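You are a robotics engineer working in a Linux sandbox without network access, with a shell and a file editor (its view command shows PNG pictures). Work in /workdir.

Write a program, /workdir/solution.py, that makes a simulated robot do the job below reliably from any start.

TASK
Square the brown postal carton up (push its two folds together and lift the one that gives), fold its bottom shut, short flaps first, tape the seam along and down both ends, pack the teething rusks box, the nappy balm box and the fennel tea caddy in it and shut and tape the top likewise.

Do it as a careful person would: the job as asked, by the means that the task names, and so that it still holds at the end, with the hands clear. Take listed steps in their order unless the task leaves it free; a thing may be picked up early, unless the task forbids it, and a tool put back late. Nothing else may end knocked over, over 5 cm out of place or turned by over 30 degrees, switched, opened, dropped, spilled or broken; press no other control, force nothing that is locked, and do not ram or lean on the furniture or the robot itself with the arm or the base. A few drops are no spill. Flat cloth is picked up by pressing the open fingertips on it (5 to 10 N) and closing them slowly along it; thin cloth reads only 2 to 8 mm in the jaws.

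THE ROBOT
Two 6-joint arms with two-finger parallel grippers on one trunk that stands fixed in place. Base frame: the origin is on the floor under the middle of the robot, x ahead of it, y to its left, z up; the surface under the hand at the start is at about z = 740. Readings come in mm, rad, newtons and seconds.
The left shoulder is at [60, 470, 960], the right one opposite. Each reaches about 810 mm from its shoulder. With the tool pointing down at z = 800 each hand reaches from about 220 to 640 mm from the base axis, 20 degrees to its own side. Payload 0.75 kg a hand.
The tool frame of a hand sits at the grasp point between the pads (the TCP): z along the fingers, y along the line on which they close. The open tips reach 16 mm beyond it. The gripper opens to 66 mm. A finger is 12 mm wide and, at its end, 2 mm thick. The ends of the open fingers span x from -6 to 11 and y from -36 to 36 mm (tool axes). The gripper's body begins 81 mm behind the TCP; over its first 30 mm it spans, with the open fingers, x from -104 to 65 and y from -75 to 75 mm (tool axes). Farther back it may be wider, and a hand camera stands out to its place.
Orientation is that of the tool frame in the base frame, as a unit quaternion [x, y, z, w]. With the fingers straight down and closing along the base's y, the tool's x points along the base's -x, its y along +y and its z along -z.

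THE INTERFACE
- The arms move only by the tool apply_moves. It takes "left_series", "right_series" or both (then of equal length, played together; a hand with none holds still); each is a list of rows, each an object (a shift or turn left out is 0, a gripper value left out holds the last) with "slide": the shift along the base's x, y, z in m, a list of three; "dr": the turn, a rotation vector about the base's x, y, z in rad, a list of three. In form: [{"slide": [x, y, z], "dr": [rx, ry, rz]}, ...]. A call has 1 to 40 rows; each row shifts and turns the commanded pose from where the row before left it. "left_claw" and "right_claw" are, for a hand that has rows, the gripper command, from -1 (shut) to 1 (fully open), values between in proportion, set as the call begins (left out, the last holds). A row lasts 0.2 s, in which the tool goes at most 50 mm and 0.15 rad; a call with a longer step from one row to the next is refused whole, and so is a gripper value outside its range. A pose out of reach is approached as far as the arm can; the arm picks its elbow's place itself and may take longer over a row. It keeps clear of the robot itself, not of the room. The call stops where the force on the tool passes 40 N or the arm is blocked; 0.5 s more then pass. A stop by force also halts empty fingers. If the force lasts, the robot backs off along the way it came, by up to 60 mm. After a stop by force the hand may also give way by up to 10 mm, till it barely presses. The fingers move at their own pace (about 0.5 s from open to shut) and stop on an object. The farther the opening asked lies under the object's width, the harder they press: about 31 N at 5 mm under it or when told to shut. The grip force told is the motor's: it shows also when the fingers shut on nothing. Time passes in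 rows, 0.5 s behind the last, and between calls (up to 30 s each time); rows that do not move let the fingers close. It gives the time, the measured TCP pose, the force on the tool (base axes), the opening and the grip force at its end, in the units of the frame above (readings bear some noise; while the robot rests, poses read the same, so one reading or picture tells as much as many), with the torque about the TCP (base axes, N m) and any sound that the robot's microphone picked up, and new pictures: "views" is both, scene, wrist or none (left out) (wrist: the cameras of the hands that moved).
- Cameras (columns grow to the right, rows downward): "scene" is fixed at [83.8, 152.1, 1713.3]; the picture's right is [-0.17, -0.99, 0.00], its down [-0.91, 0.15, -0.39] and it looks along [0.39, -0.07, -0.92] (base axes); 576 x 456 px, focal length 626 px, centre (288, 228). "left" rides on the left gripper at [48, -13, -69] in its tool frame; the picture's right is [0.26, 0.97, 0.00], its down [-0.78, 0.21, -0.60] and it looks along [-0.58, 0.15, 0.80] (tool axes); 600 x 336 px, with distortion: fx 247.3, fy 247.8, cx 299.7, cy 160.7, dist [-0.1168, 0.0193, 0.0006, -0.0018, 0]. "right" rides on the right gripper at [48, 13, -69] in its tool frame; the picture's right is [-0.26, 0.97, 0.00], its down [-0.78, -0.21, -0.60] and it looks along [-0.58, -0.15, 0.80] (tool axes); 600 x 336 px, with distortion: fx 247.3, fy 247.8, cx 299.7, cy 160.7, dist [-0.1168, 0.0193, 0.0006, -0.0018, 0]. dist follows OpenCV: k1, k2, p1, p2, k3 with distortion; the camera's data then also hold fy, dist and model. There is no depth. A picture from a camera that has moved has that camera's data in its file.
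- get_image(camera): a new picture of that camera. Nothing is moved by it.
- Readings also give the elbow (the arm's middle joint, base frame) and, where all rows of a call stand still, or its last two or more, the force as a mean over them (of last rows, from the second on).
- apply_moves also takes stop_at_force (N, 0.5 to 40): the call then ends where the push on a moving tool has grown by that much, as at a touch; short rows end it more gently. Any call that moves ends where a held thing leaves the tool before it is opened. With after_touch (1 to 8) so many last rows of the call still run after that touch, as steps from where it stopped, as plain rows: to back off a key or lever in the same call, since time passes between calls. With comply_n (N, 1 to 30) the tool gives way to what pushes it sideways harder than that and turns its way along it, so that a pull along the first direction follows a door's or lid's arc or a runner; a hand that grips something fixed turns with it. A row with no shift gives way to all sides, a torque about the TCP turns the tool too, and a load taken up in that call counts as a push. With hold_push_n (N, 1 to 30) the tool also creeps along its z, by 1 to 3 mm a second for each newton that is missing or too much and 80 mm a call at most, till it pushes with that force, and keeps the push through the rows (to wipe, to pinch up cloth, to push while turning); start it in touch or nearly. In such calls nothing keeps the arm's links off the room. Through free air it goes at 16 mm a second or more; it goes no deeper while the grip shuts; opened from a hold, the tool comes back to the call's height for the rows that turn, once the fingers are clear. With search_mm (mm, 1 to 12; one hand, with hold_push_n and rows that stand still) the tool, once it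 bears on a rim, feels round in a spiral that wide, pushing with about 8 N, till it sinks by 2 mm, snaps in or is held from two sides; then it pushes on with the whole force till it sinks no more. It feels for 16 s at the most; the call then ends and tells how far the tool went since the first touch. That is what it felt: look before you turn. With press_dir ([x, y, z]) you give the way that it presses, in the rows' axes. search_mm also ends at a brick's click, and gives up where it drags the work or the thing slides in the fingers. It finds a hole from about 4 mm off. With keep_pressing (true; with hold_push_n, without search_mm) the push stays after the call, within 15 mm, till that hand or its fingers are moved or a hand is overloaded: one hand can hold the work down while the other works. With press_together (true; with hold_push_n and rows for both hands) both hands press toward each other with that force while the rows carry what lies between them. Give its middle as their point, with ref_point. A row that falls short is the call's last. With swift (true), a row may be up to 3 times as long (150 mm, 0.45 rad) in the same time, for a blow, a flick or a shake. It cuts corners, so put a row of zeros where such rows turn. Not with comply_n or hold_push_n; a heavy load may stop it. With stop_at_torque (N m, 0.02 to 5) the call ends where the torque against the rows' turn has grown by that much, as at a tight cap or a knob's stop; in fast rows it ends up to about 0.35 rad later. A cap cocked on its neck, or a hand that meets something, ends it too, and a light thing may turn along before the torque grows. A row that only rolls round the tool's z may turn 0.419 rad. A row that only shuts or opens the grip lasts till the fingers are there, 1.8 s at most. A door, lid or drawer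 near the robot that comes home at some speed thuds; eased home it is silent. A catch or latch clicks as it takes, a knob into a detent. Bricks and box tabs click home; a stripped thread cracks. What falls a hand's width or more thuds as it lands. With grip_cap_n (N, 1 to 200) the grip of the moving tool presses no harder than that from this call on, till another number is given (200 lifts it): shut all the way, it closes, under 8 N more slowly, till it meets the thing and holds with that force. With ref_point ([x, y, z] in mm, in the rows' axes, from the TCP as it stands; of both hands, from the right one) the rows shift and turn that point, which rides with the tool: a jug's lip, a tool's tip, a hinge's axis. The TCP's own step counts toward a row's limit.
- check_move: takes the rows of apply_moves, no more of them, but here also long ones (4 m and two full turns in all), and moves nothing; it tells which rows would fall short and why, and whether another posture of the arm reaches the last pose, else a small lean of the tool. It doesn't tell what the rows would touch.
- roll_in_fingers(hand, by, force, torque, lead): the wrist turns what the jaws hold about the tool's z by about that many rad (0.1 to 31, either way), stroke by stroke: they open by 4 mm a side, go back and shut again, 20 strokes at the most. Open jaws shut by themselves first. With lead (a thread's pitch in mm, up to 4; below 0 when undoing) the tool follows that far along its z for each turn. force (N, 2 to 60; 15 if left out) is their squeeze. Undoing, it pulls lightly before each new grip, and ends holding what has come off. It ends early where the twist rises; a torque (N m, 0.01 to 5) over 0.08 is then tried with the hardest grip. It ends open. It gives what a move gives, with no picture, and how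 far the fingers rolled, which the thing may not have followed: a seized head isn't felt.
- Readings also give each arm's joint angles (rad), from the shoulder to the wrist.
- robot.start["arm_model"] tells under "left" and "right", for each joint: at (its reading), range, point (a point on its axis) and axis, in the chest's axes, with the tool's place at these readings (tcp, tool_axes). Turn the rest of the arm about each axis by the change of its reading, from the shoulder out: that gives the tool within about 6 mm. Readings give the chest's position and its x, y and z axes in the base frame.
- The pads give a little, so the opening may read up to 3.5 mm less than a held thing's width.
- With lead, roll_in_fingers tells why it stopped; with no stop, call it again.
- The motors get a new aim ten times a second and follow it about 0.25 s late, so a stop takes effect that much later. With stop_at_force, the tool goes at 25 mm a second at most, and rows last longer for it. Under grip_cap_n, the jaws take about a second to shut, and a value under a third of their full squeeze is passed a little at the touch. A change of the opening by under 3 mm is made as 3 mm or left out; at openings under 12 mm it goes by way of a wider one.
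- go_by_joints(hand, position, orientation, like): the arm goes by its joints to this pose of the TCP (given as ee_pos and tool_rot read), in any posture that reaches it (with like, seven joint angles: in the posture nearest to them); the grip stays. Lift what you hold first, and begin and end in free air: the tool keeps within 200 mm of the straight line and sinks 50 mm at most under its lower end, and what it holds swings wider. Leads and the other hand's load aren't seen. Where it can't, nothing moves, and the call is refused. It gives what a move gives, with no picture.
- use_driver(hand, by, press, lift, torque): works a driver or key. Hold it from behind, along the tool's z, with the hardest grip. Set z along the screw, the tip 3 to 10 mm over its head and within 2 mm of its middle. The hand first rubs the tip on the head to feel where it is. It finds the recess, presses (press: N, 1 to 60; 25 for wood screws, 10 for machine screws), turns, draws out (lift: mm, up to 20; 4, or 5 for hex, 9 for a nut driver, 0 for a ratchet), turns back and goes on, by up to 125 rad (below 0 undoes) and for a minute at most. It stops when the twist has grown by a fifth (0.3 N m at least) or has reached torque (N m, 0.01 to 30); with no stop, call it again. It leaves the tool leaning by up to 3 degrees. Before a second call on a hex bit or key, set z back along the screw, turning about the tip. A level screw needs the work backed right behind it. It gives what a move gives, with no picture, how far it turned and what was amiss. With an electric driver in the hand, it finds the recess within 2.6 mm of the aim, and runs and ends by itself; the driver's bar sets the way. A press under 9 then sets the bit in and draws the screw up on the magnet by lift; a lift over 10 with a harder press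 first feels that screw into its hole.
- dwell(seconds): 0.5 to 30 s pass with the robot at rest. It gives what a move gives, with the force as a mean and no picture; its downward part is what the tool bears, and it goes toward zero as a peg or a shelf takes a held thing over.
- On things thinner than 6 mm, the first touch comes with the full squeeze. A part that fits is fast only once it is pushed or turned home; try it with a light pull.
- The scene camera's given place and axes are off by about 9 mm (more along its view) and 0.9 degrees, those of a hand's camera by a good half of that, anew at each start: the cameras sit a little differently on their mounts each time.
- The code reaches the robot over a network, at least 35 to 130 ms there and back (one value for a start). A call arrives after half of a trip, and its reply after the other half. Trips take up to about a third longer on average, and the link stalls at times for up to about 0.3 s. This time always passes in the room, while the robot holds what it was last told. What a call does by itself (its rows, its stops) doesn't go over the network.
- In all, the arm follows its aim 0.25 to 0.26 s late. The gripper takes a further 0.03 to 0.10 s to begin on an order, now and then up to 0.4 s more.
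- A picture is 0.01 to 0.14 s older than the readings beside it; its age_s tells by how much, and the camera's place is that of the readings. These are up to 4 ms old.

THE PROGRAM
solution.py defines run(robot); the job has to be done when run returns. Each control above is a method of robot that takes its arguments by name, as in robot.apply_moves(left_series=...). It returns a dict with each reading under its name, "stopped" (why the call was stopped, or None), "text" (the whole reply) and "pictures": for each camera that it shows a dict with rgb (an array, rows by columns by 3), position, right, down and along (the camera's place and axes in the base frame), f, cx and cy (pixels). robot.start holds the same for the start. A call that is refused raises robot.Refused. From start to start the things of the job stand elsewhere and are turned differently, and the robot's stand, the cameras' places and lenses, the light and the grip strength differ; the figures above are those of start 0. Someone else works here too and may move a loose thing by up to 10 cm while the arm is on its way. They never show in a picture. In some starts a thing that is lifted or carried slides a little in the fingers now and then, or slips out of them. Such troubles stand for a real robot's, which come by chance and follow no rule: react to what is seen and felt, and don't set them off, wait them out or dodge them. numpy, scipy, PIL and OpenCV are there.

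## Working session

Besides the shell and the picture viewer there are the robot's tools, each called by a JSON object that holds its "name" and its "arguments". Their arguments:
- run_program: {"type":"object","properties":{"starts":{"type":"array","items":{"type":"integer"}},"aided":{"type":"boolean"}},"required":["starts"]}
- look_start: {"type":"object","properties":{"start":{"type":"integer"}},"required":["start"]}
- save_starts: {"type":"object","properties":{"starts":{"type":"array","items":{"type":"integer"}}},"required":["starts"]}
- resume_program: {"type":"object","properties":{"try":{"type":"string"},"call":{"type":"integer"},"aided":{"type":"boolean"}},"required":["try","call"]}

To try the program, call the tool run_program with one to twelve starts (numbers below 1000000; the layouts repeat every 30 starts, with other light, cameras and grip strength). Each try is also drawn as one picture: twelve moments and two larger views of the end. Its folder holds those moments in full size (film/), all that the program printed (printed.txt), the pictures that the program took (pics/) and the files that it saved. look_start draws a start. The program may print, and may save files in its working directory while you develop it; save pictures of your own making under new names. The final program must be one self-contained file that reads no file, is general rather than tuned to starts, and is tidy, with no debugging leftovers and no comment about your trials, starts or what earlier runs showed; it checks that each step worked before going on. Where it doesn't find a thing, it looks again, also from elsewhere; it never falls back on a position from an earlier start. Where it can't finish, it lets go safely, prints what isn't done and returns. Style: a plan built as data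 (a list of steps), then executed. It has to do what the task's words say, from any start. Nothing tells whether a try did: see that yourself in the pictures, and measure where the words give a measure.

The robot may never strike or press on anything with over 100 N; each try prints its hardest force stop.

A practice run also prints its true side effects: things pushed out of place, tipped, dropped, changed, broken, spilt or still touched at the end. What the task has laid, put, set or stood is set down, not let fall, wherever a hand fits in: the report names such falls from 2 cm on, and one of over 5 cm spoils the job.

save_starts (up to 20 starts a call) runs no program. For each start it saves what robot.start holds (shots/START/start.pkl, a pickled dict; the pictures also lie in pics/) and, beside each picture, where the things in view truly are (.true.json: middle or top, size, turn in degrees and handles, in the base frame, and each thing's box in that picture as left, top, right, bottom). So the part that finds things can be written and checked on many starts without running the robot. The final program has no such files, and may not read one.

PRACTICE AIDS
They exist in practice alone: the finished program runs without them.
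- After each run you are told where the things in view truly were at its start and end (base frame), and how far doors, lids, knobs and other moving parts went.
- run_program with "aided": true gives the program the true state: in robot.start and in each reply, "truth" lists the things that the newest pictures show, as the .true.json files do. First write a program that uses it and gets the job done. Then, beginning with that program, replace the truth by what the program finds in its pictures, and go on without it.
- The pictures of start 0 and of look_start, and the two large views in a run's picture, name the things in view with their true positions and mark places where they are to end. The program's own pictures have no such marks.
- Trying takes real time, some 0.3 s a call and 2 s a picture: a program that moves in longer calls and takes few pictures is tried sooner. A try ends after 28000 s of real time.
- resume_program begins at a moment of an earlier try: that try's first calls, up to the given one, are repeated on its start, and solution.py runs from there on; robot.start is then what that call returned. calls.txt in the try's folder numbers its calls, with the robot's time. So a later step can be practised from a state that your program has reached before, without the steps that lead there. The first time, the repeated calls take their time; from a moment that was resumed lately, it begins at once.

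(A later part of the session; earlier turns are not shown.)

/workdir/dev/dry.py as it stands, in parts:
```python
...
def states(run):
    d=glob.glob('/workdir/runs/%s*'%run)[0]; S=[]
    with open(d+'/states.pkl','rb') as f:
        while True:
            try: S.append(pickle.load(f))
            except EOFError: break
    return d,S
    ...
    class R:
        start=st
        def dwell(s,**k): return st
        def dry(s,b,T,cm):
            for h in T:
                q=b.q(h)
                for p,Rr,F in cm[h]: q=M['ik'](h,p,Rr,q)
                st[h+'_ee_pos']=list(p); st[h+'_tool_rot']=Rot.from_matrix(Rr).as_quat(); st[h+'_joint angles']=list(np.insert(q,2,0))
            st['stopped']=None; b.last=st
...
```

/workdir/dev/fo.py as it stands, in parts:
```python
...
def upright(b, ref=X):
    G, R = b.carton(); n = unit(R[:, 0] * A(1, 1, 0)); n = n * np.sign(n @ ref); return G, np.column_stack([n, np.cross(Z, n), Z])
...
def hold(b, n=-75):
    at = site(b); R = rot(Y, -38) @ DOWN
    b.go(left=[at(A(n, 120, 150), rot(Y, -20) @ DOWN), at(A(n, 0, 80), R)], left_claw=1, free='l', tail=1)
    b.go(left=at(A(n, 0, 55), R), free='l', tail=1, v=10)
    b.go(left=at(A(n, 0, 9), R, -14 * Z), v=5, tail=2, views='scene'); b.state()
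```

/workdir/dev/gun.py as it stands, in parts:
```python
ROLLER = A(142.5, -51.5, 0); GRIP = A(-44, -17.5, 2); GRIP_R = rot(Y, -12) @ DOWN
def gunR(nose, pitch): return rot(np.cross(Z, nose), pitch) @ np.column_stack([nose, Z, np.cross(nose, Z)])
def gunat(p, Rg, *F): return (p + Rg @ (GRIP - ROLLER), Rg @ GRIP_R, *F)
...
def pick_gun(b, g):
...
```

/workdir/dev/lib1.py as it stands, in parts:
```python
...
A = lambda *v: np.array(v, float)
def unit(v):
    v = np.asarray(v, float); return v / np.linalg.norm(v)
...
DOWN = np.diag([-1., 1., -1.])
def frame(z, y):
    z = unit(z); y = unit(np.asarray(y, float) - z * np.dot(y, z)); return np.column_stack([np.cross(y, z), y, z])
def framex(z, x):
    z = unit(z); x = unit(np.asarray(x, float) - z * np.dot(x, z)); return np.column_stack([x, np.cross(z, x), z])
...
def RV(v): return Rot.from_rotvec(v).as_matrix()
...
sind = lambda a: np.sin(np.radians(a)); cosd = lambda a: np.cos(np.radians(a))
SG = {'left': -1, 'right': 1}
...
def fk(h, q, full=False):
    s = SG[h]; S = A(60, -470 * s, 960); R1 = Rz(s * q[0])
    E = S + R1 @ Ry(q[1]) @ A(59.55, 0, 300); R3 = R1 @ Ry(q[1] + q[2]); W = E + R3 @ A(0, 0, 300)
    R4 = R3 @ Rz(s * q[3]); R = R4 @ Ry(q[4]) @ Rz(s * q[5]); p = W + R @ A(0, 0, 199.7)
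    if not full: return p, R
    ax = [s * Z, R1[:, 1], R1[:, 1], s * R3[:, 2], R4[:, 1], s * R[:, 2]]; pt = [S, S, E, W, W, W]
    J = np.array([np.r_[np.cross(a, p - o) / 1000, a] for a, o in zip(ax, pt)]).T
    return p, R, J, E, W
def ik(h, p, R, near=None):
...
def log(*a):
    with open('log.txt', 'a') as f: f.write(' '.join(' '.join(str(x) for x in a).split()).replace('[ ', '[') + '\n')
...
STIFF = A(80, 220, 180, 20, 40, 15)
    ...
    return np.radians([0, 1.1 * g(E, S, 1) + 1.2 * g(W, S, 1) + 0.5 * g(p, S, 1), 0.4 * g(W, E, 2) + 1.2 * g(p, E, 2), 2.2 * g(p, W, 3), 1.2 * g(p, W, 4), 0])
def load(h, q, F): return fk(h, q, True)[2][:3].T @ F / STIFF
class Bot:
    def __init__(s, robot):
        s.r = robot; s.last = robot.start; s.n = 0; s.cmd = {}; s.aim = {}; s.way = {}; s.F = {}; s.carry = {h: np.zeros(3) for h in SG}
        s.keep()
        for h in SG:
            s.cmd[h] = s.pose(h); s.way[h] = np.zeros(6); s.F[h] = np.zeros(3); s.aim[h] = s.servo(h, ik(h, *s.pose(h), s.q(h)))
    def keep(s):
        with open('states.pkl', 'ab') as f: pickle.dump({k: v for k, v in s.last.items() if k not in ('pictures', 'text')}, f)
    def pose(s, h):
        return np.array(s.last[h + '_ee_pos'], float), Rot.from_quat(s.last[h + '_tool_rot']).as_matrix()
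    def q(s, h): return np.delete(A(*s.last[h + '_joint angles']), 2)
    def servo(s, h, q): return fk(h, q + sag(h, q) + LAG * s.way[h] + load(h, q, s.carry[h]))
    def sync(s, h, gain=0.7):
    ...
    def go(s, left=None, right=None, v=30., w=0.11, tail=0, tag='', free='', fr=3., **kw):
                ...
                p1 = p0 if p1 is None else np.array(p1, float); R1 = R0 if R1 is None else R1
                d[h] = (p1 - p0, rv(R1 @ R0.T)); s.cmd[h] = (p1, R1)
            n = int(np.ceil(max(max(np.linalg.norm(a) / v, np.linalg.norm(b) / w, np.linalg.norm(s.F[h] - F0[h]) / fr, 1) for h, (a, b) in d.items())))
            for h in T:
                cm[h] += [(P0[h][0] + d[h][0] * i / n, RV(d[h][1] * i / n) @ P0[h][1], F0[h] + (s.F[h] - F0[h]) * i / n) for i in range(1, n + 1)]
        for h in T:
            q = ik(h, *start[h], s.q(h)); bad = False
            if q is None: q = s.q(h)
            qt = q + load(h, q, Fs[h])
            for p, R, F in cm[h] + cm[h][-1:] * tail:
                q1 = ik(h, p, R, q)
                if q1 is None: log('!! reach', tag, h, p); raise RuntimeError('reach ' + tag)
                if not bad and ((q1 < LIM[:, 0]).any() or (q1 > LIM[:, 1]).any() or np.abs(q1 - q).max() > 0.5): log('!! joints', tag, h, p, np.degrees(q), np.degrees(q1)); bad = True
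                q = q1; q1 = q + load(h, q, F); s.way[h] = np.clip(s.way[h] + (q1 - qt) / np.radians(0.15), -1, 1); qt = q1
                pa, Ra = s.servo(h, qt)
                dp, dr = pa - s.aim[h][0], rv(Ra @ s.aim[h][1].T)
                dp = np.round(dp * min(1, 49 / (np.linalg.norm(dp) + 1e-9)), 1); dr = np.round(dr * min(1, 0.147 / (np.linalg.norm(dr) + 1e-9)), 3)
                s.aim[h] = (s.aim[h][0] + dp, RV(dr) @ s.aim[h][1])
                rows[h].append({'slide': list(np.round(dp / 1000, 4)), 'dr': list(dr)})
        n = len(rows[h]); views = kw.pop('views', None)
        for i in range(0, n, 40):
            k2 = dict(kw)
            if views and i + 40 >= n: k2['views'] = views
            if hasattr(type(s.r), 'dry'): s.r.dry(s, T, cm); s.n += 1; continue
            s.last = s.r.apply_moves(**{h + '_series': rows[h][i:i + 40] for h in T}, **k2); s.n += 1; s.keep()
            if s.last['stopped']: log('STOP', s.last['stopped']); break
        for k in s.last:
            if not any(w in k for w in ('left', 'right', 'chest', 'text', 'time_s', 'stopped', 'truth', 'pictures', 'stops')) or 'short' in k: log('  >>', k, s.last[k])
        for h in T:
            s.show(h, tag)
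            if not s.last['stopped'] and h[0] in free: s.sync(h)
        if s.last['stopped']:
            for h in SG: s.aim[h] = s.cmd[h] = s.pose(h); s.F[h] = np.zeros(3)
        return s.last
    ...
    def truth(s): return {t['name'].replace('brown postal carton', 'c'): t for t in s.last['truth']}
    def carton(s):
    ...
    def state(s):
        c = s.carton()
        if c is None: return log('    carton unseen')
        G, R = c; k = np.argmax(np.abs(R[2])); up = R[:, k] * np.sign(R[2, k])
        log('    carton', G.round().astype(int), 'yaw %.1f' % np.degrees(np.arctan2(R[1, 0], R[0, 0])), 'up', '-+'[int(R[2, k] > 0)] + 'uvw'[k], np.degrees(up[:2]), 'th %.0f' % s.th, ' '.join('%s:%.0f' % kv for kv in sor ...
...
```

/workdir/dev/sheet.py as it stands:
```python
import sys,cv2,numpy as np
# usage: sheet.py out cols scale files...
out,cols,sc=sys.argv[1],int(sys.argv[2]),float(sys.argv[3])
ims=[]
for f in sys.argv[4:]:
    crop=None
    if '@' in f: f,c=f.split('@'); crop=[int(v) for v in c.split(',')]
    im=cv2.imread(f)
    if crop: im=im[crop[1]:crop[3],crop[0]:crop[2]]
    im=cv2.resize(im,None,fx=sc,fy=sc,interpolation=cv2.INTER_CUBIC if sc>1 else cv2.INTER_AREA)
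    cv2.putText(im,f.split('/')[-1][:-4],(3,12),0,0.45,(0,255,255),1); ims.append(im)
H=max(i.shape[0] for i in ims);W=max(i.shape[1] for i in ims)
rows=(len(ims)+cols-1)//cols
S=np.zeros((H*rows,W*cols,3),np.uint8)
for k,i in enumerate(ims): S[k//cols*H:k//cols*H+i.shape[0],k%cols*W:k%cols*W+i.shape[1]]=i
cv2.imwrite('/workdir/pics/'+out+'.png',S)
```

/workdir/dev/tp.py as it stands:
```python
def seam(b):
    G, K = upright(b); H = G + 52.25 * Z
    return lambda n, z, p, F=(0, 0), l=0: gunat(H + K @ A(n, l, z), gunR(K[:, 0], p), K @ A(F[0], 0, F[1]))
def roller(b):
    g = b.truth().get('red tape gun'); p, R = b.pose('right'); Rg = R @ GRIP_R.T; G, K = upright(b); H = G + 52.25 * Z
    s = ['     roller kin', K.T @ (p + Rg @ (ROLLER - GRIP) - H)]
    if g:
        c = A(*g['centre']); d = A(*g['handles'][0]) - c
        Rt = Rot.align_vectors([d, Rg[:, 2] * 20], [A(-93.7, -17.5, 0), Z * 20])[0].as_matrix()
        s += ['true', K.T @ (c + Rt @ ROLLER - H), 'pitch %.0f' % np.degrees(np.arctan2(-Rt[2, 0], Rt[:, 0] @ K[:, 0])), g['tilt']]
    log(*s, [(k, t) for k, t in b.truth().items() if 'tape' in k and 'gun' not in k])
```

View /workdir/pics/a.png

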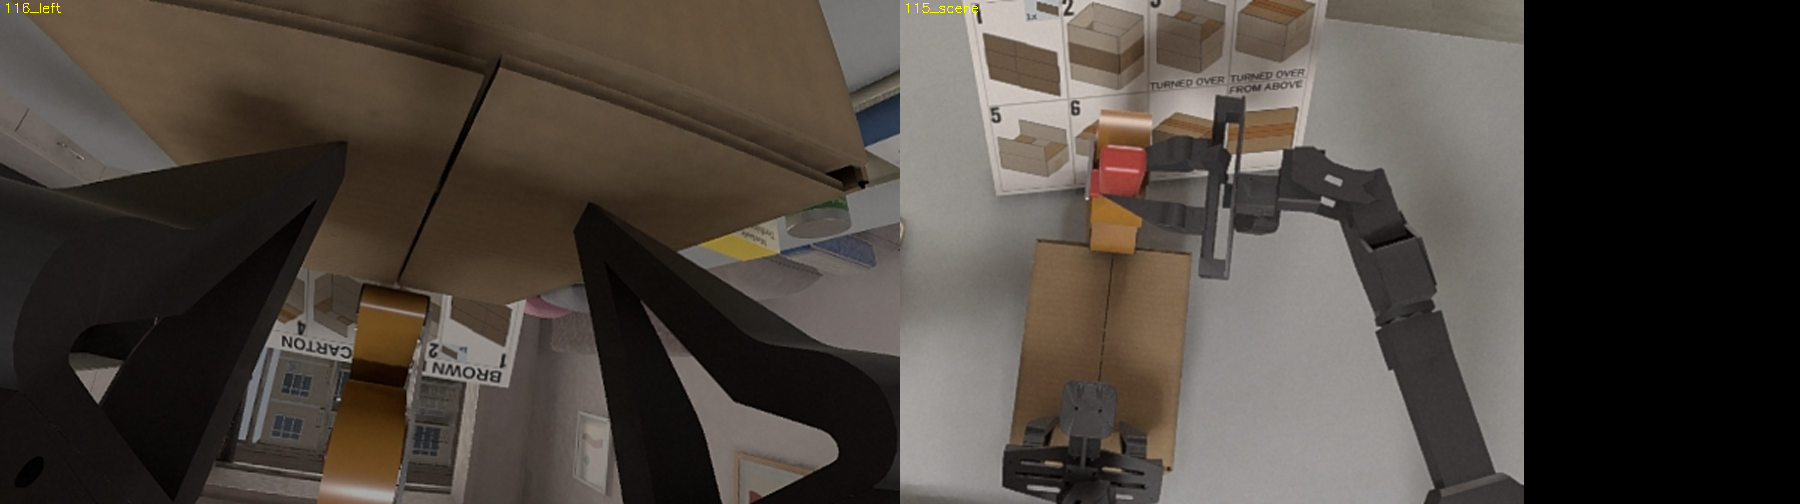

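```bash
cd /workdir; cat > dev/m.py <<'E'
def run(robot):
    b = Bot(robot); b.more = 1; b.carry['right'] = 3 * Z
    b.way['right'] = A(0, -1, 1, 0, 0, 0); b.aim['right'] = b.servo('right', b.q('right'))
    at = seam(b)
    def go(*W, **kw): b.go(right=list(W), views='scene', tail=2, **kw); b.state(); roller(b)
    go(at(120, 12, 68, (0, -5)), v=4)
    go(at(90, 12, 62, (0, -6)), v=4)
    go(at(50, 12, 62, (0, -6)), v=4)
    go(at(20, 12, 62, (0, -6)), v=4)
    b.r.get_image(camera='left')
E
dev/build.sh lib1.py sq.py gun.py st.py fo.py tp.py m.py; tail -3 runs/044_start5/calls.txt | cut -c1-100
```

```text
85 292.0 s apply_moves
86 294.0 s apply_moves
87 294.0 s get_image
```

{"name": "resume_program", "arguments": {"try": "044_start5", "call": 86, "aided": true}}

```text
start 5: the program ran to its end; ended at 306 s after 5 calls; force stops 0; side effects: parcel back bottom is still touched; parcel front bottom is still touched; parcel gun is still touched; picture: runs/045_start5/film.png
truly, at the start (base frame, mm): brown postal carton middle [446.0, 0.0, 742.0], turned -89.0 degrees; teething rusks box middle [556.0, 310.0, 779.0], turned -95.0 degrees; brown postal carton inside top [401.0, -1.0, 828.0], turned -89.0 degrees; nappy balm box middle [382.0, 325.0, 761.0], turned -91.0 degrees; fennel tea caddy middle [469.0, 317.0, 780.0], turned -95.0 degrees; brown postal carton front bottom flap middle [352.0, -2.0, 742.0], turned to 0.0 degrees (shut 90.0, open 0.0); brown postal carton left bottom flap middle [355.0, 33.0, 749.0], turned to 0.0 degrees (shut 90.0, open 0.0); brown postal carton back bottom flap middle [356.0, -172.0, 752.0], turned to 0.0 degrees (shut 90.0, open 0.0); brown postal carton left wall middle [445.0, 35.0,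 749.0], turned to 2.0 degrees (shut 90.0, open 0.0); brown postal carton back wall middle [450.0, -170.0, 752.0], turned to 178.0 degrees (shut 90.0, open 0.0); brown postal carton left top flap middle [535.0, 38.0, 749.0], turned to 0.0 degrees (shut 90.0, open 0.0); brown postal carton front top flap middle [540.0, 3.0, 742.0], turned to 0.0 degrees (shut 90.0, open 0.0); brown postal carton back top flap middle [544.0, -167.0, 752.0], turned to 0.0 degrees (shut 90.0, open 0.0); cream goods tray middle [471.0, 317.0, 747.0], turned -95.0 degrees
truly, at the end (base frame, mm): brown postal carton middle [424.0, 21.0, 876.0], turned -178.0 degrees; teething rusks box middle [556.0, 310.0, 779.0], turned -95.0 degrees; brown postal carton inside top [427.0, -66.0, 921.0], turned -178.0 degrees; nappy balm box middle [382.0, 325.0, 761.0], turned -91.0 degrees; fennel tea caddy middle [469.0, 317.0, 780.0], turned -95.0 degrees; brown postal carton right bottom flap middle [349.0, -68.0, 918.0], turned to 96.4 degrees (shut 90.0, open 0.0); red tape gun middle [437.0, -76.0, 1089.0], turned -1.0 degrees; brown postal carton right wall middle [307.0, -71.0, 876.0], turned to 90.9 degrees (shut 90.0, open 0.0); brown postal carton front bottom flap middle [425.0, -23.0, 927.0], turned to 90.5 degrees (shut 90.0, open 0.0); brown postal carton back bottom flap middle [431.0, -110.0, 926.0], turned to 90.8 degrees (shut 90.0, open 0.0); brown postal carton back wall middle [433.0, -153.0, 876.0], turned to 89.1 degrees (shut 90.0, open 0.0); brown postal carton left bottom flap middle [508.0, -64.0, 915.0], turned to 101.4 degrees (shut 90.0, open 0.0); brown postal carton left wall middle [550.0, -62.0, 876.0], turned to 90.9 degrees (shut 90.0, open 0.0); cream goods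 tray middle [471.0, 317.0, 747.0], turned -95.0 degrees
truly, parts that move: brown postal carton front bottom flap turns from 90 (shut) to 0 (open) degrees: 0 at the start, 0 to 90.5 on the way, 90.5 at the end; brown postal carton left bottom flap turns from 90 (shut) to 0 (open) degrees: 0 at the start, 0 to 101.4 on the way, 101.4 at the end; brown postal carton back bottom flap turns from 90 (shut) to 0 (open) degrees: 0 at the start, 0 to 90.8 on the way, 90.8 at the end; brown postal carton left wall turns from 90 (shut) to 0 (open) degrees: 2 at the start, 2 to 91 on the way, 90.9 at the end; brown postal carton back wall turns from 90 (shut) to 0 (open) degrees: 178 at the start, 89 to 178 on the way, 89.1 at the end; brown postal carton left top flap turns from 90 (shut) to 0 (open) degrees: 0 at the start, 0 to 0 on the way, -0 at the end; brown postal carton front top flap turns from 90 (shut) to 0 (open) degrees: 0 at the start, -1.8 to 0 on the way, -1.6 at the end; brown postal carton back top flap turns from 90 (shut) to 0 (open) degrees: 0 at the start, 0 to 2.4 on the way, 2.2 at the end
```

```bash
cd /workdir; dev/L | sed 's/ w [0-9.]* q.*//' | sed 's/ [lrfb]t:[-0-9]*//g; s/ lb.*//' ;  P=$(ls -d runs/* | tail -1)/pics; python3 dev/sheet.py a 2 1.5 $(ls $P/*left.png | tail -1) $(ls $P/*scene.png | tail -1)@160,0,576,336
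```

```text
>> heard rip
1 r [516 -71 1116] e [5.3 -5.7 -10.6] 4.0 F [15 6 -3]
carton [428 -66 876] yaw -177.9 up -v [-0. -0.] th 91 bb:91 fb:90
roller kin [135.3 -13.8 3.9] true [127.4 -15.4 4.1] pitch 69 89 []
2 r [463 -72 1116] e [2.4 -5.4 -5.4] 3.9 F [13 4 1]
carton [428 -66 876] yaw -178.0 up -v [-0. 0.] th 91 bb:91 fb:90
roller kin [101.2 -13.5 9.8] true [97.5 -15.6 10.6] pitch 62 89 []
3 r [425 -73 1116] e [3.9 -4.9 -5.5] 3.9 F [11 4 2]
carton [428 -66 876] yaw -178.0 up -v [-0. 0.] th 91 bb:91 fb:90
roller kin [62.7 -13.1 9.7] true [59.5 -15.3 10.6] pitch 62 89 []
4 r [394 -74 1116] e [3.3 -4.5 -5.4] 4.0 F [11 4 1]
carton [428 -66 876] yaw -178.0 up -v [-0.1 0. ] th 91 bb:91 fb:90
roller kin [32.6 -12.8 9.9] true [29.5 -16.5 10.6] pitch 62 89 []
```

View /workdir/pics/a.png

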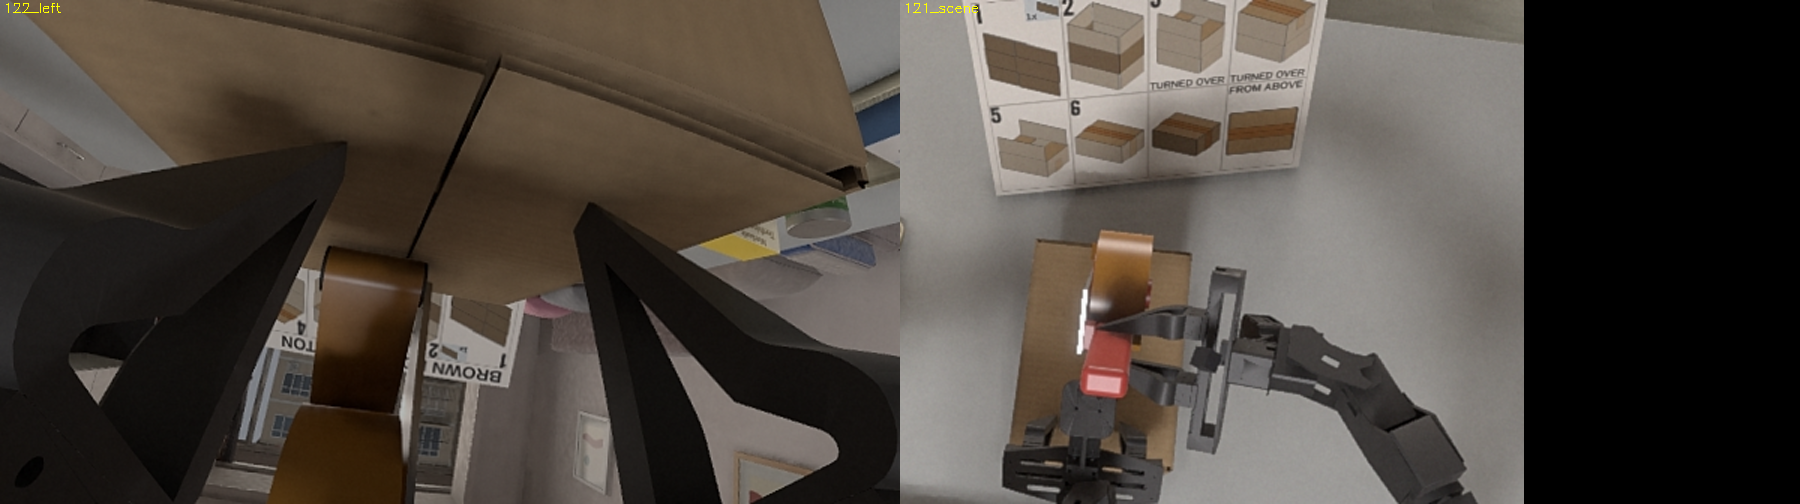

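View /workdir/runs/045_start5/film.png

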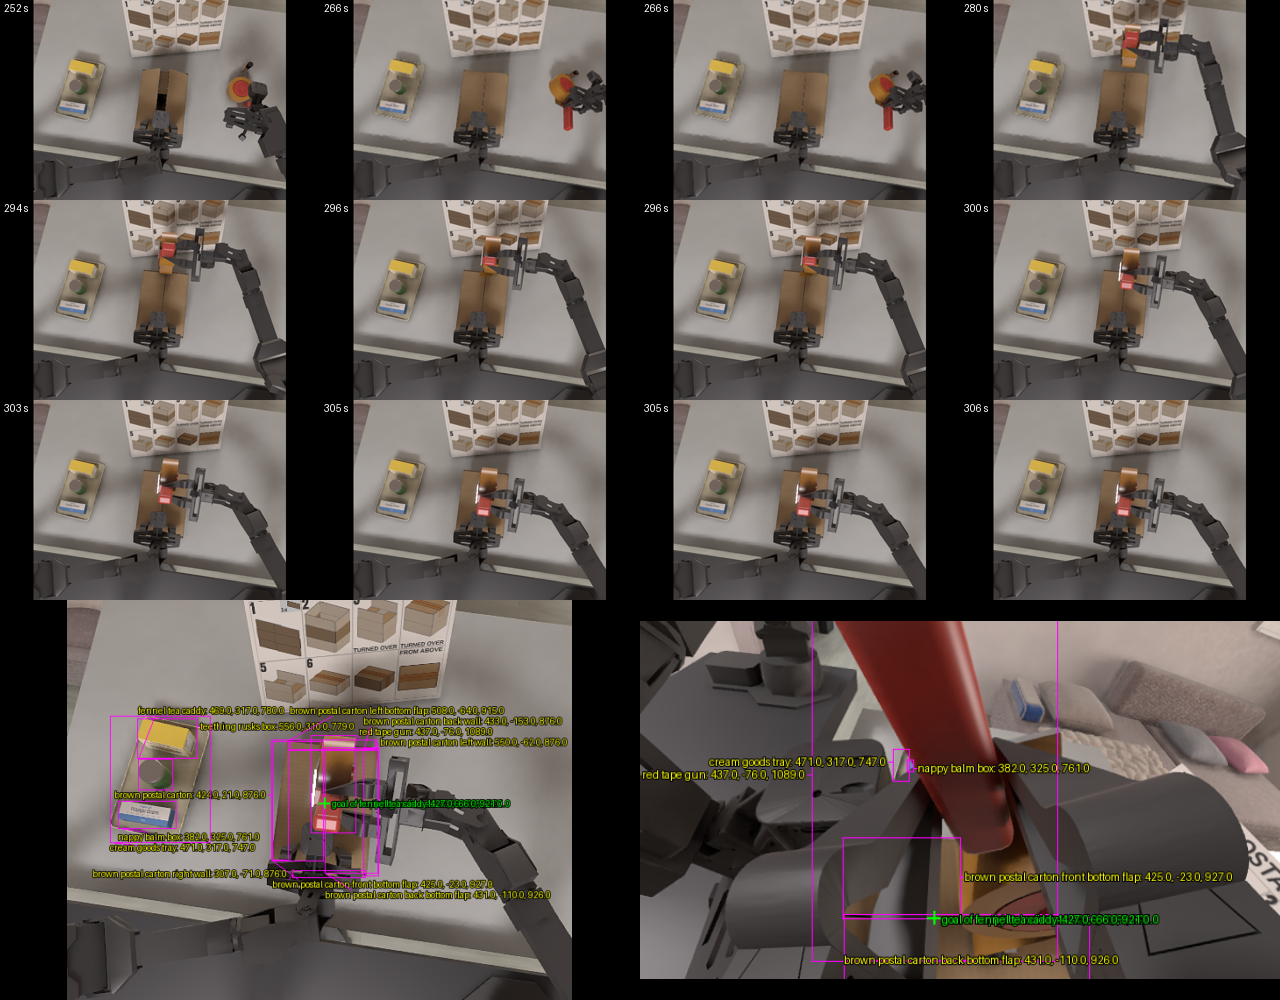

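```bash
cd /workdir; cat >> dev/tp.py <<'E'
def resume(b):
    b.more = 1; b.carry['right'] = 3 * Z; b.way['right'] = A(0, -1, 1, 0, 0, 0); b.aim['right'] = b.servo('right', b.q('right'))
def inspect(b):
    p, R = b.pose('left'); G = b.carton()[0]
    b.go(left=[(p + 70 * Z, R), (p + 90 * Z + 200 * Y, R)], views='scene', tail=1); b.state()
    b.go(left=[(A(450, 200, 1020), frame(A(.3, -1, -.5), Z)), (A(G[0] + 185, G[1] + 120, G[2] + 40), framex(A(.35, -1, -.3), X))], views='wrist', tail=1)
E
cat > dev/m.py <<'E'
def run(robot):
    b = Bot(robot); resume(b); at = seam(b)
    b.go(right=[at(20, 50, 62)], v=8, tail=1, views='scene'); roller(b)
    b.go(right=[at(20, 50, 62, l=-220)], v=15, tail=1, views='scene')
    inspect(b)
E
sed -i 's/        def dwell(s,\*\*k): return st/        def dwell(s,**k): return st\n        get_image=dwell/' dev/dry.py
dev/build.sh lib1.py sq.py gun.py st.py fo.py tp.py m.py; python3 dev/dry.py 045 90 v 2>&1 | tail -5
```

```text
roller kin [20. 0. 50.] true [29.5 -14.3 10.5] pitch 62 89 []
2 r [399 -289 1159] w 21.7 q [-3 -5 108 80 87 49]
3 l [340 134 1036] w 65.5 q [64 4 97 -35 67 79]
!! joints left [404.1 172.6 1026.9] [45.6 -8.2 129. -120.8 10.8 79.9] [42.3 -8. 129.7 -157.3 8.5 109.3]
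4 l [613 54 916] w 65.5 q [26 52 64 -266 43 154]
```

```bash
cd /workdir; python3 - <<'E'
s=open('dev/tp.py').read()
s=s.replace("[(A(450, 200, 1020), frame(A(.3, -1, -.5), Z)), (","[(A(420, 230, 1020), DOWN), (A(520, 200, 980), framex(A(.3, -.6, -1), Y)), (")
open('dev/tp.py','w').write(s)
E
dev/build.sh lib1.py sq.py gun.py st.py fo.py tp.py m.py; python3 dev/dry.py 045 90 v 2>&1 | tail -2
```

```text
!! joints left [584.7 98.8 935.9] [25.5 33.6 83.4 75.5 32. -166.8] [25.5 36.6 80.9 81.9 33.4 -177.5]
4 l [613 54 916] w 65.5 q [26 52 64 94 43 -206]
```

```bash
cd /workdir; sed -i 's/framex(A(.3, -.6, -1), Y)/framex(A(.3, -.6, -1), -Y)/' dev/tp.py
dev/build.sh lib1.py sq.py gun.py st.py fo.py tp.py m.py; python3 dev/dry.py 045 90 v 2>&1 | tail -2
```

```text
3 l [340 134 1036] w 65.5 q [64 4 97 -35 67 79]
5 l [613 54 916] w 65.5 q [26 52 64 94 43 154]
```

{"name": "resume_program", "arguments": {"try": "045_start5", "call": 90, "aided": true}}

```text
start 5: the program ran to its end; ended at 323 s after 5 calls; force stops 0; side effects: parcel gun is still touched; parcel back bottom is still touched; picture: runs/046_start5/film.png
truly, at the start (base frame, mm): brown postal carton middle [446.0, 0.0, 742.0], turned -89.0 degrees; teething rusks box middle [556.0, 310.0, 779.0], turned -95.0 degrees; brown postal carton inside top [401.0, -1.0, 828.0], turned -89.0 degrees; nappy balm box middle [382.0, 325.0, 761.0], turned -91.0 degrees; fennel tea caddy middle [469.0, 317.0, 780.0], turned -95.0 degrees; brown postal carton front bottom flap middle [352.0, -2.0, 742.0], turned to 0.0 degrees (shut 90.0, open 0.0); brown postal carton left bottom flap middle [355.0, 33.0, 749.0], turned to 0.0 degrees (shut 90.0, open 0.0); brown postal carton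 back bottom flap middle [356.0, -172.0, 752.0], turned to 0.0 degrees (shut 90.0, open 0.0); brown postal carton left wall middle [445.0, 35.0, 749.0], turned to 2.0 degrees (shut 90.0, open 0.0); brown postal carton back wall middle [450.0, -170.0, 752.0], turned to 178.0 degrees (shut 90.0, open 0.0); brown postal carton left top flap middle [535.0, 38.0, 749.0], turned to 0.0 degrees (shut 90.0, open 0.0); brown postal carton front top flap middle [540.0, 3.0, 742.0], turned to 0.0 degrees (shut 90.0, open 0.0); brown postal carton back top flap middle [544.0, -167.0, 752.0], turned to 0.0 degrees (shut 90.0, open 0.0); cream goods tray middle [471.0, 317.0, 747.0], turned -95.0 degrees
truly, at the end (base frame, mm): brown postal carton middle [539.0, -11.0, 742.0], turned 144.0 degrees; teething rusks box middle [557.0, 311.0, 779.0], turned -96.0 degrees; nappy balm box middle [383.0, 328.0, 761.0], turned -91.0 degrees; fennel tea caddy middle [471.0, 319.0, 780.0], turned -95.0 degrees; brown postal carton back bottom flap middle [582.0, 52.0, 881.0], turned to 53.4 degrees (shut 90.0, open 0.0); red tape gun middle [431.0, -285.0, 1121.0], turned 5.0 degrees; brown postal carton left bottom flap middle [626.0, -24.0, 828.0], turned to 96.9 degrees (shut 90.0, open 0.0); brown postal carton back wall middle [537.0, -10.0, 915.0], turned to 91.0 degrees (shut 90.0, open 0.0); brown postal carton front bottom flap middle [586.0, 52.0, 775.0], turned to 49.4 degrees (shut 90.0, open 0.0); brown postal carton right bottom flap middle [501.0, 71.0, 829.0], turned to 94.6 degrees (shut 90.0, open 0.0); brown postal carton left wall middle [636.0, -83.0, 829.0], turned to 89.0 degrees (shut 90.0, open 0.0); brown postal carton right wall middle [440.0, 62.0, 829.0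], turned to 89.0 degrees (shut 90.0, open 0.0); brown postal carton back top flap middle [481.0, -85.0, 916.0], turned to -0.5 degrees (shut 90.0, open 0.0); brown postal carton left top flap middle [583.0, -155.0, 829.0], turned to 0.0 degrees (shut 90.0, open 0.0); brown postal carton front top flap middle [484.0, -87.0, 743.0], turned to 1.2 degrees (shut 90.0, open 0.0); brown postal carton right top flap middle [387.0, -11.0, 828.0], turned to -0.2 degrees (shut 90.0, open 0.0)
truly, parts that move: brown postal carton front bottom flap turns from 90 (shut) to 0 (open) degrees: 0 at the start, 0 to 90.5 on the way, 49.4 at the end; brown postal carton left bottom flap turns from 90 (shut) to 0 (open) degrees: 0 at the start, 0 to 101.4 on the way, 96.9 at the end; brown postal carton back bottom flap turns from 90 (shut) to 0 (open) degrees: 0 at the start, 0 to 90.8 on the way, 53.4 at the end; brown postal carton left wall turns from 90 (shut) to 0 (open) degrees: 2 at the start, 2 to 91 on the way, 89 at the end; brown postal carton back wall turns from 90 (shut) to 0 (open) degrees: 178 at the start, 89 to 178 on the way, 91 at the end; brown postal carton left top flap turns from 90 (shut) to 0 (open) degrees: 0 at the start, 0 to 0 on the way, 0 at the end; brown postal carton front top flap turns from 90 (shut) to 0 (open) degrees: 0 at the start, 0 to 2.1 on the way, 1.2 at the end; brown postal carton back top flap turns from 90 (shut) to 0 (open) degrees: 0 at the start, -0.6 to 0 on the way, -0.5 at the end
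```

```bash
cd /workdir; dev/L | sed 's/ w [0-9.]* q.*//' | sed 's/ [lrfb]t:[-0-9]*//g; s/ lb.*//' ;  P=$(ls -d runs/* | tail -1)/pics; python3 dev/sheet.py a 3 1.2 $(ls $P/*scene.png | tail -2 | sed 's/$/@160,60,576,396/') $(ls $P/*left.png | tail -1)
```

```text
>> heard snap
1 r [386 -65 1146] e [-4.9 4.5 -12.6] 3.0 F [3 2 -10]
roller kin [6.3 2.1 34.8] true [-1. -0.6 35.1] pitch 69 90 []
2 r [394 -286 1152] e [-5.2 3.7 -7.5] 2.7 F [-3 1 -6]
>> heard rip
3 l [329 138 988] e [-11.2 4.1 -48.7] 6.0 F [2 -11 0]
carton [414 81 876] yaw 143.3 up -v [0. 0.] th 91 bb:59 fb:54
5 l [602 58 874] e [-11.1 4.6 -42.4] 6.7 F [-7 5 4]
```

View /workdir/pics/a.png

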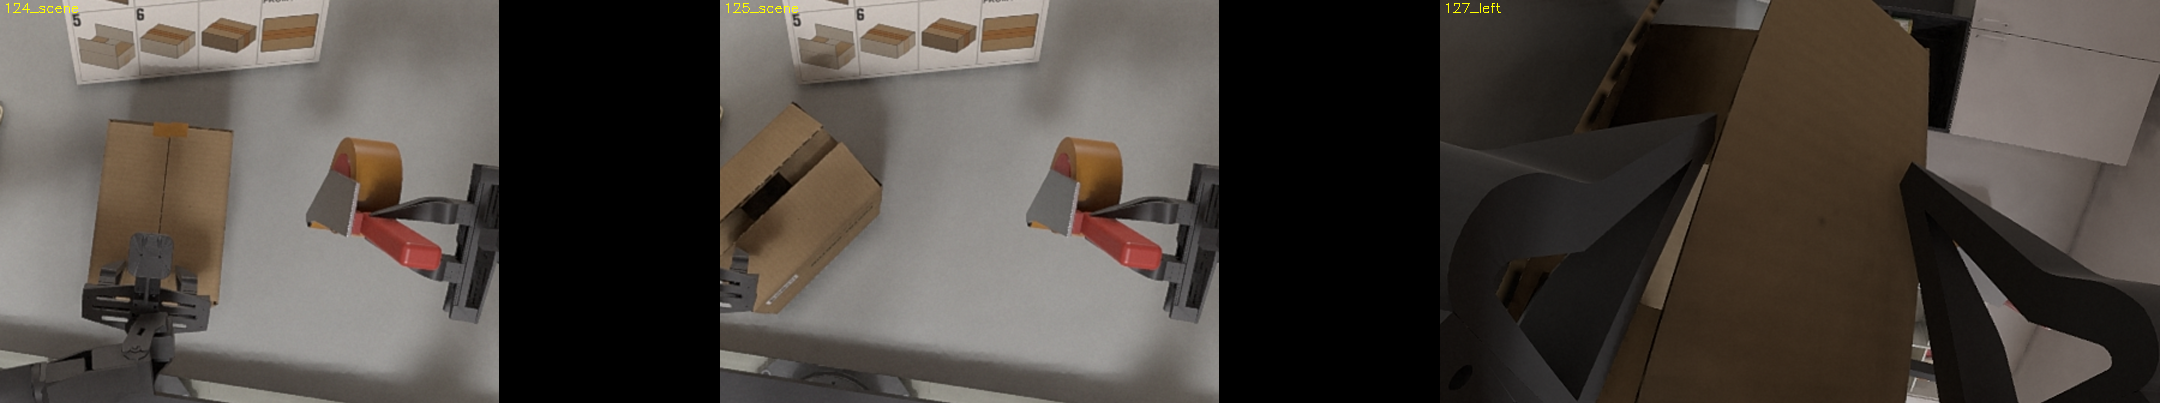

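```bash
cd /workdir
python3 - <<'E'
s=open('dev/lib1.py').read()
s=s.replace("def load(h, q, F): return fk(h, q, True)[2][:3].T @ F / STIFF","""def load(h, q, F, at=np.zeros(3)):
    p, R, J = fk(h, q, True)[:3]; return J.T @ np.r_[F, np.cross(R @ at, F) / 1000] / STIFF""")
s=s.replace("""        s.keep()
        for h in SG:
            s.cmd[h] = s.pose(h); s.way[h] = np.zeros(6); s.F[h] = np.zeros(3); s.aim[h] = s.servo(h, ik(h, *s.pose(h), s.q(h)))
    def keep(s):
        with open('states.pkl', 'ab') as f: pickle.dump({k: v for k, v in s.last.items() if k not in ('pictures', 'text')}, f)
""","""        s.com = {h: np.zeros(3) for h in SG}; s.pt = {h: np.zeros(3) for h in SG}; s.mem = {}
        for h in SG:
            s.cmd[h] = s.pose(h); s.way[h] = np.zeros(6); s.F[h] = np.zeros(3); s.aim[h] = s.servo(h, ik(h, *s.pose(h), s.q(h)))
        if 'STATE' in globals(): s.__dict__.update(pickle.loads(STATE))
        s.keep()
    def keep(s):
        with open('states.pkl', 'ab') as f: pickle.dump({'bot': pickle.dumps({k: getattr(s, k) for k in ('cmd', 'aim', 'way', 'F', 'carry', 'com', 'pt', 'mem')}), **{k: v for k, v in s.last.items() if k not in ('pictures', 'text')}}, f)
""")
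s=s.replace("load(h, q, s.carry[h])","load(h, q, s.carry[h], s.com[h])").replace("load(h, q, Fs[h])","load(h, q, Fs[h], s.pt[h])").replace("q1 = q + load(h, q, F);","q1 = q + load(h, q, F, s.pt[h]);")
s=s.replace("s.n += 1; s.keep()\n","s.n += 1\n").replace("s.F[h] = np.zeros(3)\n        return s.last","s.F[h] = np.zeros(3)\n        s.keep(); return s.last")
open('dev/lib1.py','w').write(s)
E
cat > dev/R <<'E'
#!/usr/bin/env python3
# R RUN CALL [v]: build solution.py with the Bot state of that moment, then dry-run it
import sys,os
sys.path.insert(0,'/workdir/dev'); import dry
d,S=dry.states(sys.argv[1]); t={int(l.split()[0]):float(l.split()[1]) for l in open(d+'/calls.txt')}; t[0]=0
st=min([s for s in S if s['time_s']<=t[int(sys.argv[2])]+.15][::-1],key=lambda s:abs(s['time_s']-t[int(sys.argv[2])]))
os.chdir('/workdir/dev'); src=''.join(open(f).read() for f in open('FILES').read().split())
if 'bot' in st: src+='\nSTATE = %r\n'%st['bot']
open('/workdir/solution.py','w').write(src)
os.system('python3 dry.py %s 2>&1 | grep -v roller | tail -40'%' '.join(sys.argv[1:]))
E
chmod +x dev/R; echo "lib1.py sq.py gun.py st.py fo.py tp.py m.py" > dev/FILES
python3 - <<'E'
import pickle,numpy as np,runpy,sys
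sys.path.insert(0,'/workdir/dev'); import dry
M=runpy.run_path('/workdir/dev/lib1.py'); 
for run in ('044',):
    d,S=dry.states(run)
    for s in S[8:]: print(s['time_s'], s['right_force'], s['right_ft_torque'], np.degrees(np.delete(s['right_joint angles'],2)).round(1))
E
cat runs/044_start5/calls.txt | tail -3; ls runs/044_start5
```

```text
275.9 [-13.8, -2.4, -8.1] [0.06, 0.17, 0.2] [13.2 30.3 56.1 78.6 76.5 78.5]
278.5 [-17.9, -8.5, -9.0] [-0.07, 0.19, 0.19] [23.1 39.3 42.5 74.5 67.5 85.6]
280.3 [10.8, 3.7, -0.6] [-0.24, 0.15, 0.17] [23.1 39.5 45.3 75.3 66.9 82.6]
283.3 [0.9, 0.3, -0.7] [-0.2, 0.13, 0.26] [23.  40.4 58.1 81.7 64.2 67.3]
285.0 [20.0, 8.1, -5.9] [-0.12, -0.09, 0.26] [23.4 37.7 64.7 82.9 62.9 63.3]
286.4 [17.2, 4.8, -8.1] [0.13, -0.44, -0.36] [23.7 37.2 65.6 82.8 63.8 61.1]
288.2 [7.1, 1.8, -10.7] [0.13, -0.37, -0.27] [24.  36.5 63.7 81.4 64.2 63.9]
290.0 [6.3, 1.9, -11.3] [0.1, -0.37, -0.25] [24.2 36.  62.  80.4 64.4 66.1]
292.0 [13.6, 4.7, -7.5] [0.11, -0.45, -0.23] [24.2 35.3 58.7 78.6 65.1 70. ]
294.0 [20.5, 9.0, -3.0] [0.08, 0.27, 0.2] [24.5 34.6 56.5 77.9 65.5 76.1]
85 292.0 s apply_moves
86 294.0 s apply_moves
87 294.0 s get_image
calls.txt
film
film.png
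log.txt
pics
printed.txt
solution.py
states.pkl
```

```bash
cd /workdir; python3 - <<'E'
import pickle,numpy as np,runpy,sys
sys.path.insert(0,'/workdir/dev'); import dry
M=runpy.run_path('/workdir/dev/lib1.py'); np.set_printoptions(precision=2,suppress=True,linewidth=200)
for run,h,sl in (('044','right',slice(0,30)),('045','right',slice(1,30)),('046','right',slice(1,3))):
    d,S=dry.states(run)
    for s in S[sl]:
        q=np.delete(s[h+'_joint angles'],2); J=M['fk'](h,q,True)[2]
        print(run,s['time_s'], J.T@np.r_[s[h+'_force'],s[h+'_ft_torque']], np.degrees(q).round(1))
E
```

```text
044 255.5 [-0.    0.1  -2.06  0.11 -1.35  0.02] [ 23.7  -1.1 102.9   0.   78.1  23.3]
044 257.6 [ 0.16  0.78  3.07 -0.03  1.82  0.01] [  2.1  13.8 103.8   3.6  50.5 -15. ]
044 259.4 [ 0.04 -1.17 -1.1  -0.09 -0.21 -0.09] [  2.1  23.2 108.4   4.4  36.8 -16.1]
044 261.2 [ 0.28 -1.95 -1.54 -0.02 -0.29 -0.07] [  2.2  28.9 110.    5.4  29.4 -17.2]
044 262.9 [-0.16 -1.79 -1.52 -0.09 -0.36 -0.01] [  2.3  29.  110.    5.4  29.4 -17.5]
044 266.1 [ 0.97  2.54  4.63 -0.92  1.97  0.01] [-2.2 28.3 94.6 24.2 69.  -7. ]
044 269.3 [ 1.69  1.71  3.66 -1.27  1.93  0.21] [-10.5  37.6  73.   42.7 100.5  15.6]
044 272.5 [ 2.71  1.52  2.77 -1.73  2.54  0.2 ] [-19.7  48.   51.6  71.5 117.6  53.6]
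044 275.9 [ 3.31  1.65  3.2  -1.23  3.13  0.13] [13.2 30.3 56.1 78.6 76.5 78.5]
044 278.5 [ 3.22  1.8   3.53 -1.09  4.15  0.15] [23.1 39.3 42.5 74.5 67.5 85.6]
044 280.3 [-2.37  2.67  0.32 -0.47 -1.87  0.11] [23.1 39.5 45.3 75.3 66.9 82.6]
044 283.3 [ 0.05  0.73  0.38 -0.27  0.08  0.07] [23.  40.4 58.1 81.7 64.2 67.3]
044 285.0 [-3.85  5.61 -0.08 -0.41 -3.79 -0.15] [23.4 37.7 64.7 82.9 62.9 63.3]
044 286.4 [-5.02  6.11  0.66 -0.74 -4.01 -0.35] [23.7 37.2 65.6 82.8 63.8 61.1]
044 288.2 [-2.3   6.85  2.95 -1.66 -1.93 -0.3 ] [24.  36.5 63.7 81.4 64.2 63.9]
044 290.0 [-1.92  7.25  3.35 -1.88 -1.69 -0.31] [24.2 36.  62.  80.4 64.4 66.1]
044 292.0 [-3.55  6.18  1.5  -1.26 -3.   -0.39] [24.2 35.3 58.7 78.6 65.1 70. ]
044 294.0 [-3.97  5.77  0.34 -0.29 -3.82  0.23] [24.5 34.6 56.5 77.9 65.5 76.1]
045 296.3 [-3.33  3.71 -0.7  -0.15 -3.03 -0.34] [24.8 27.6 69.5 78.7 61.1 63.3]
045 299.9 [-3.02  1.43 -2.01  0.33 -2.27 -0.33] [27.6 17.4 85.7 83.3 56.5 50.7]
045 302.9 [-2.79  0.66 -2.48  0.55 -1.94 -0.28] [30.  11.1 94.9 85.7 53.9 47.5]
045 305.5 [-2.79  0.92 -2.13  0.4  -1.8  -0.29] [ 32.2   6.3 101.5  87.6  51.6  45.4]
046 307.5 [-0.88  5.51  3.62 -1.27 -1.03  0.16] [33.5  5.3 97.4 84.8 52.5 57.1]
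046 311.2 [ 0.59  1.58  2.19 -1.05  0.05  0.24] [ -2.1  -5.  109.4  79.7  86.5  50. ]
```

```bash
cd /workdir; cat > dev/tp.py <<'E'
class Gun:
    def __init__(s, b):
        s.b = b; G, s.K = upright(b); s.H = G + 52.25 * Z; s.m = b.mem.setdefault('gun', dict(l=0., r=np.zeros(3), n=0.))
        b.carry['right'] = 3.5 * Z; b.com['right'] = GRIP_R.T @ (A(20, 0, 0) - GRIP); b.pt['right'] = GRIP_R.T @ (ROLLER - GRIP)
    def at(s, n, z, p, F=(0, 0), l=0):
        return gunat(s.H + s.K @ A(n + s.m['n'], l + s.m['l'], z), RV(s.m['r']) @ gunR(s.K[:, 0], p), s.K @ A(F[0], 0, F[1]))
    def true(s):
        b = s.b; g = b.truth().get('red tape gun'); p, R = b.pose('right'); Rg = R @ GRIP_R.T; k = s.K.T @ (p + Rg @ (ROLLER - GRIP) - s.H)
        if not g: return k, k, Rg
        c = A(*g['centre']); d = A(*g['handles'][0]) - c; z = Rg[:, 2] * A(1, 1, 0); z = unit(z) * sind(g['tilt']) + Z * cosd(g['tilt'])
        Rt = Rot.align_vectors([d, z * 60], [A(-93.7, -17.5, 0), Z * 60])[0].as_matrix()
        return k, s.K.T @ (c + Rt @ ROLLER - s.H), Rt
    def go(s, *W, gain=.7, **kw):
        b = s.b; kw.setdefault('v', 4); kw.setdefault('tail', 2); b.quiet = 1; b.go(right=[s.at(*w) for w in W], views='scene', **kw); b.quiet = 0
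        k, t, Rt = s.true(); w = W[-1]; e = np.cross(Rt[:, 2], -s.K[:, 1])
        s.m['l'] -= gain * (t[1] - (w[4] if len(w) > 4 else 0)); s.m['r'] = s.m['r'] + gain * e
        Rg = b.pose('right')[1] @ GRIP_R.T; pit = lambda R: np.degrees(np.arctan2(-R[2, 0], R[:, 0] @ s.K[:, 0]))
        log(b.n, w, 'kin', k, '%.0f' % pit(Rg), 'true', t, '%.0f' % pit(Rt), 'ax', np.degrees(s.K.T @ e)[::2], 'F', A(*b.last['right_force']).round().astype(int), 'T', b.last['right_ft_torque'][1])
E
cat > dev/m.py <<'E'
def run(robot):
    b = Bot(robot)
    hold(b)
    pick_gun(b, dict(centre=(534, -415, 769), yaw=15)); g = Gun(b)
    g.go((100, 40, 70, (0, 0), -220), (110, 40, 60, (0, 0), -100), v=30, gain=0, free='r')
    g.go((110, 40, 55), v=12)
    g.go((110, 25, 55))
    g.go((110, 12, 55, (0, -10)))
    for n in (100, 85, 70, 55): g.go((n, 12, 55, (0, -10)))
    g.go((55, 50, 55)); g.go((55, 50, 55, (0, 0), -120), v=15, gain=0)
    g.go((40, 30, 55), v=15); g.go((40, 12, 55, (0, -4)))
    for n in (25, 10, -5): g.go((n, 12, 55, (0, -4)))
    g.go((-5, 50, 55)); g.go((-5, 50, 55, (0, 0), -120), v=15, gain=0); b.state()
E
dev/R 042 66
```

```text
!! joints right [452.7 140.7 1052.5] [50.6 69.3 37.2 152.9 64. 6.2] [50.9 71.4 33.6 153.3 63. 6.5]
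!! reach right [452.4 151. 1046.5]
Traceback (most recent call last):
  File "/workdir/dev/dry.py", line 26, in <module>
    try: M['run'](R())
         ~~~~~~~~^^^^^
  File "/workdir/solution.py", line 323, in run
    g.go((110, 12, 55, (0, -10)))
    ~~~~^^^^^^^^^^^^^^^^^^^^^^^^^
  File "/workdir/solution.py", line 311, in go
    b = s.b; kw.setdefault('v', 4); kw.setdefault('tail', 2); b.quiet = 1; b.go(right=[s.at(*w) for w in W], views='scene', **kw); b.quiet = 0
                                                                           ~~~~^^^^^^^^^^^^^^^^^^^^^^^^^^^^^^^^^^^^^^^^^^^^^^^^^^
  File "/workdir/solution.py", line 90, in go
    if q1 is None: log('!! reach', tag, h, p); raise RuntimeError('reach ' + tag)
                                               ^^^^^^^^^^^^^^^^^^^^^^^^^^^^^^^^^^
RuntimeError: reach 
```

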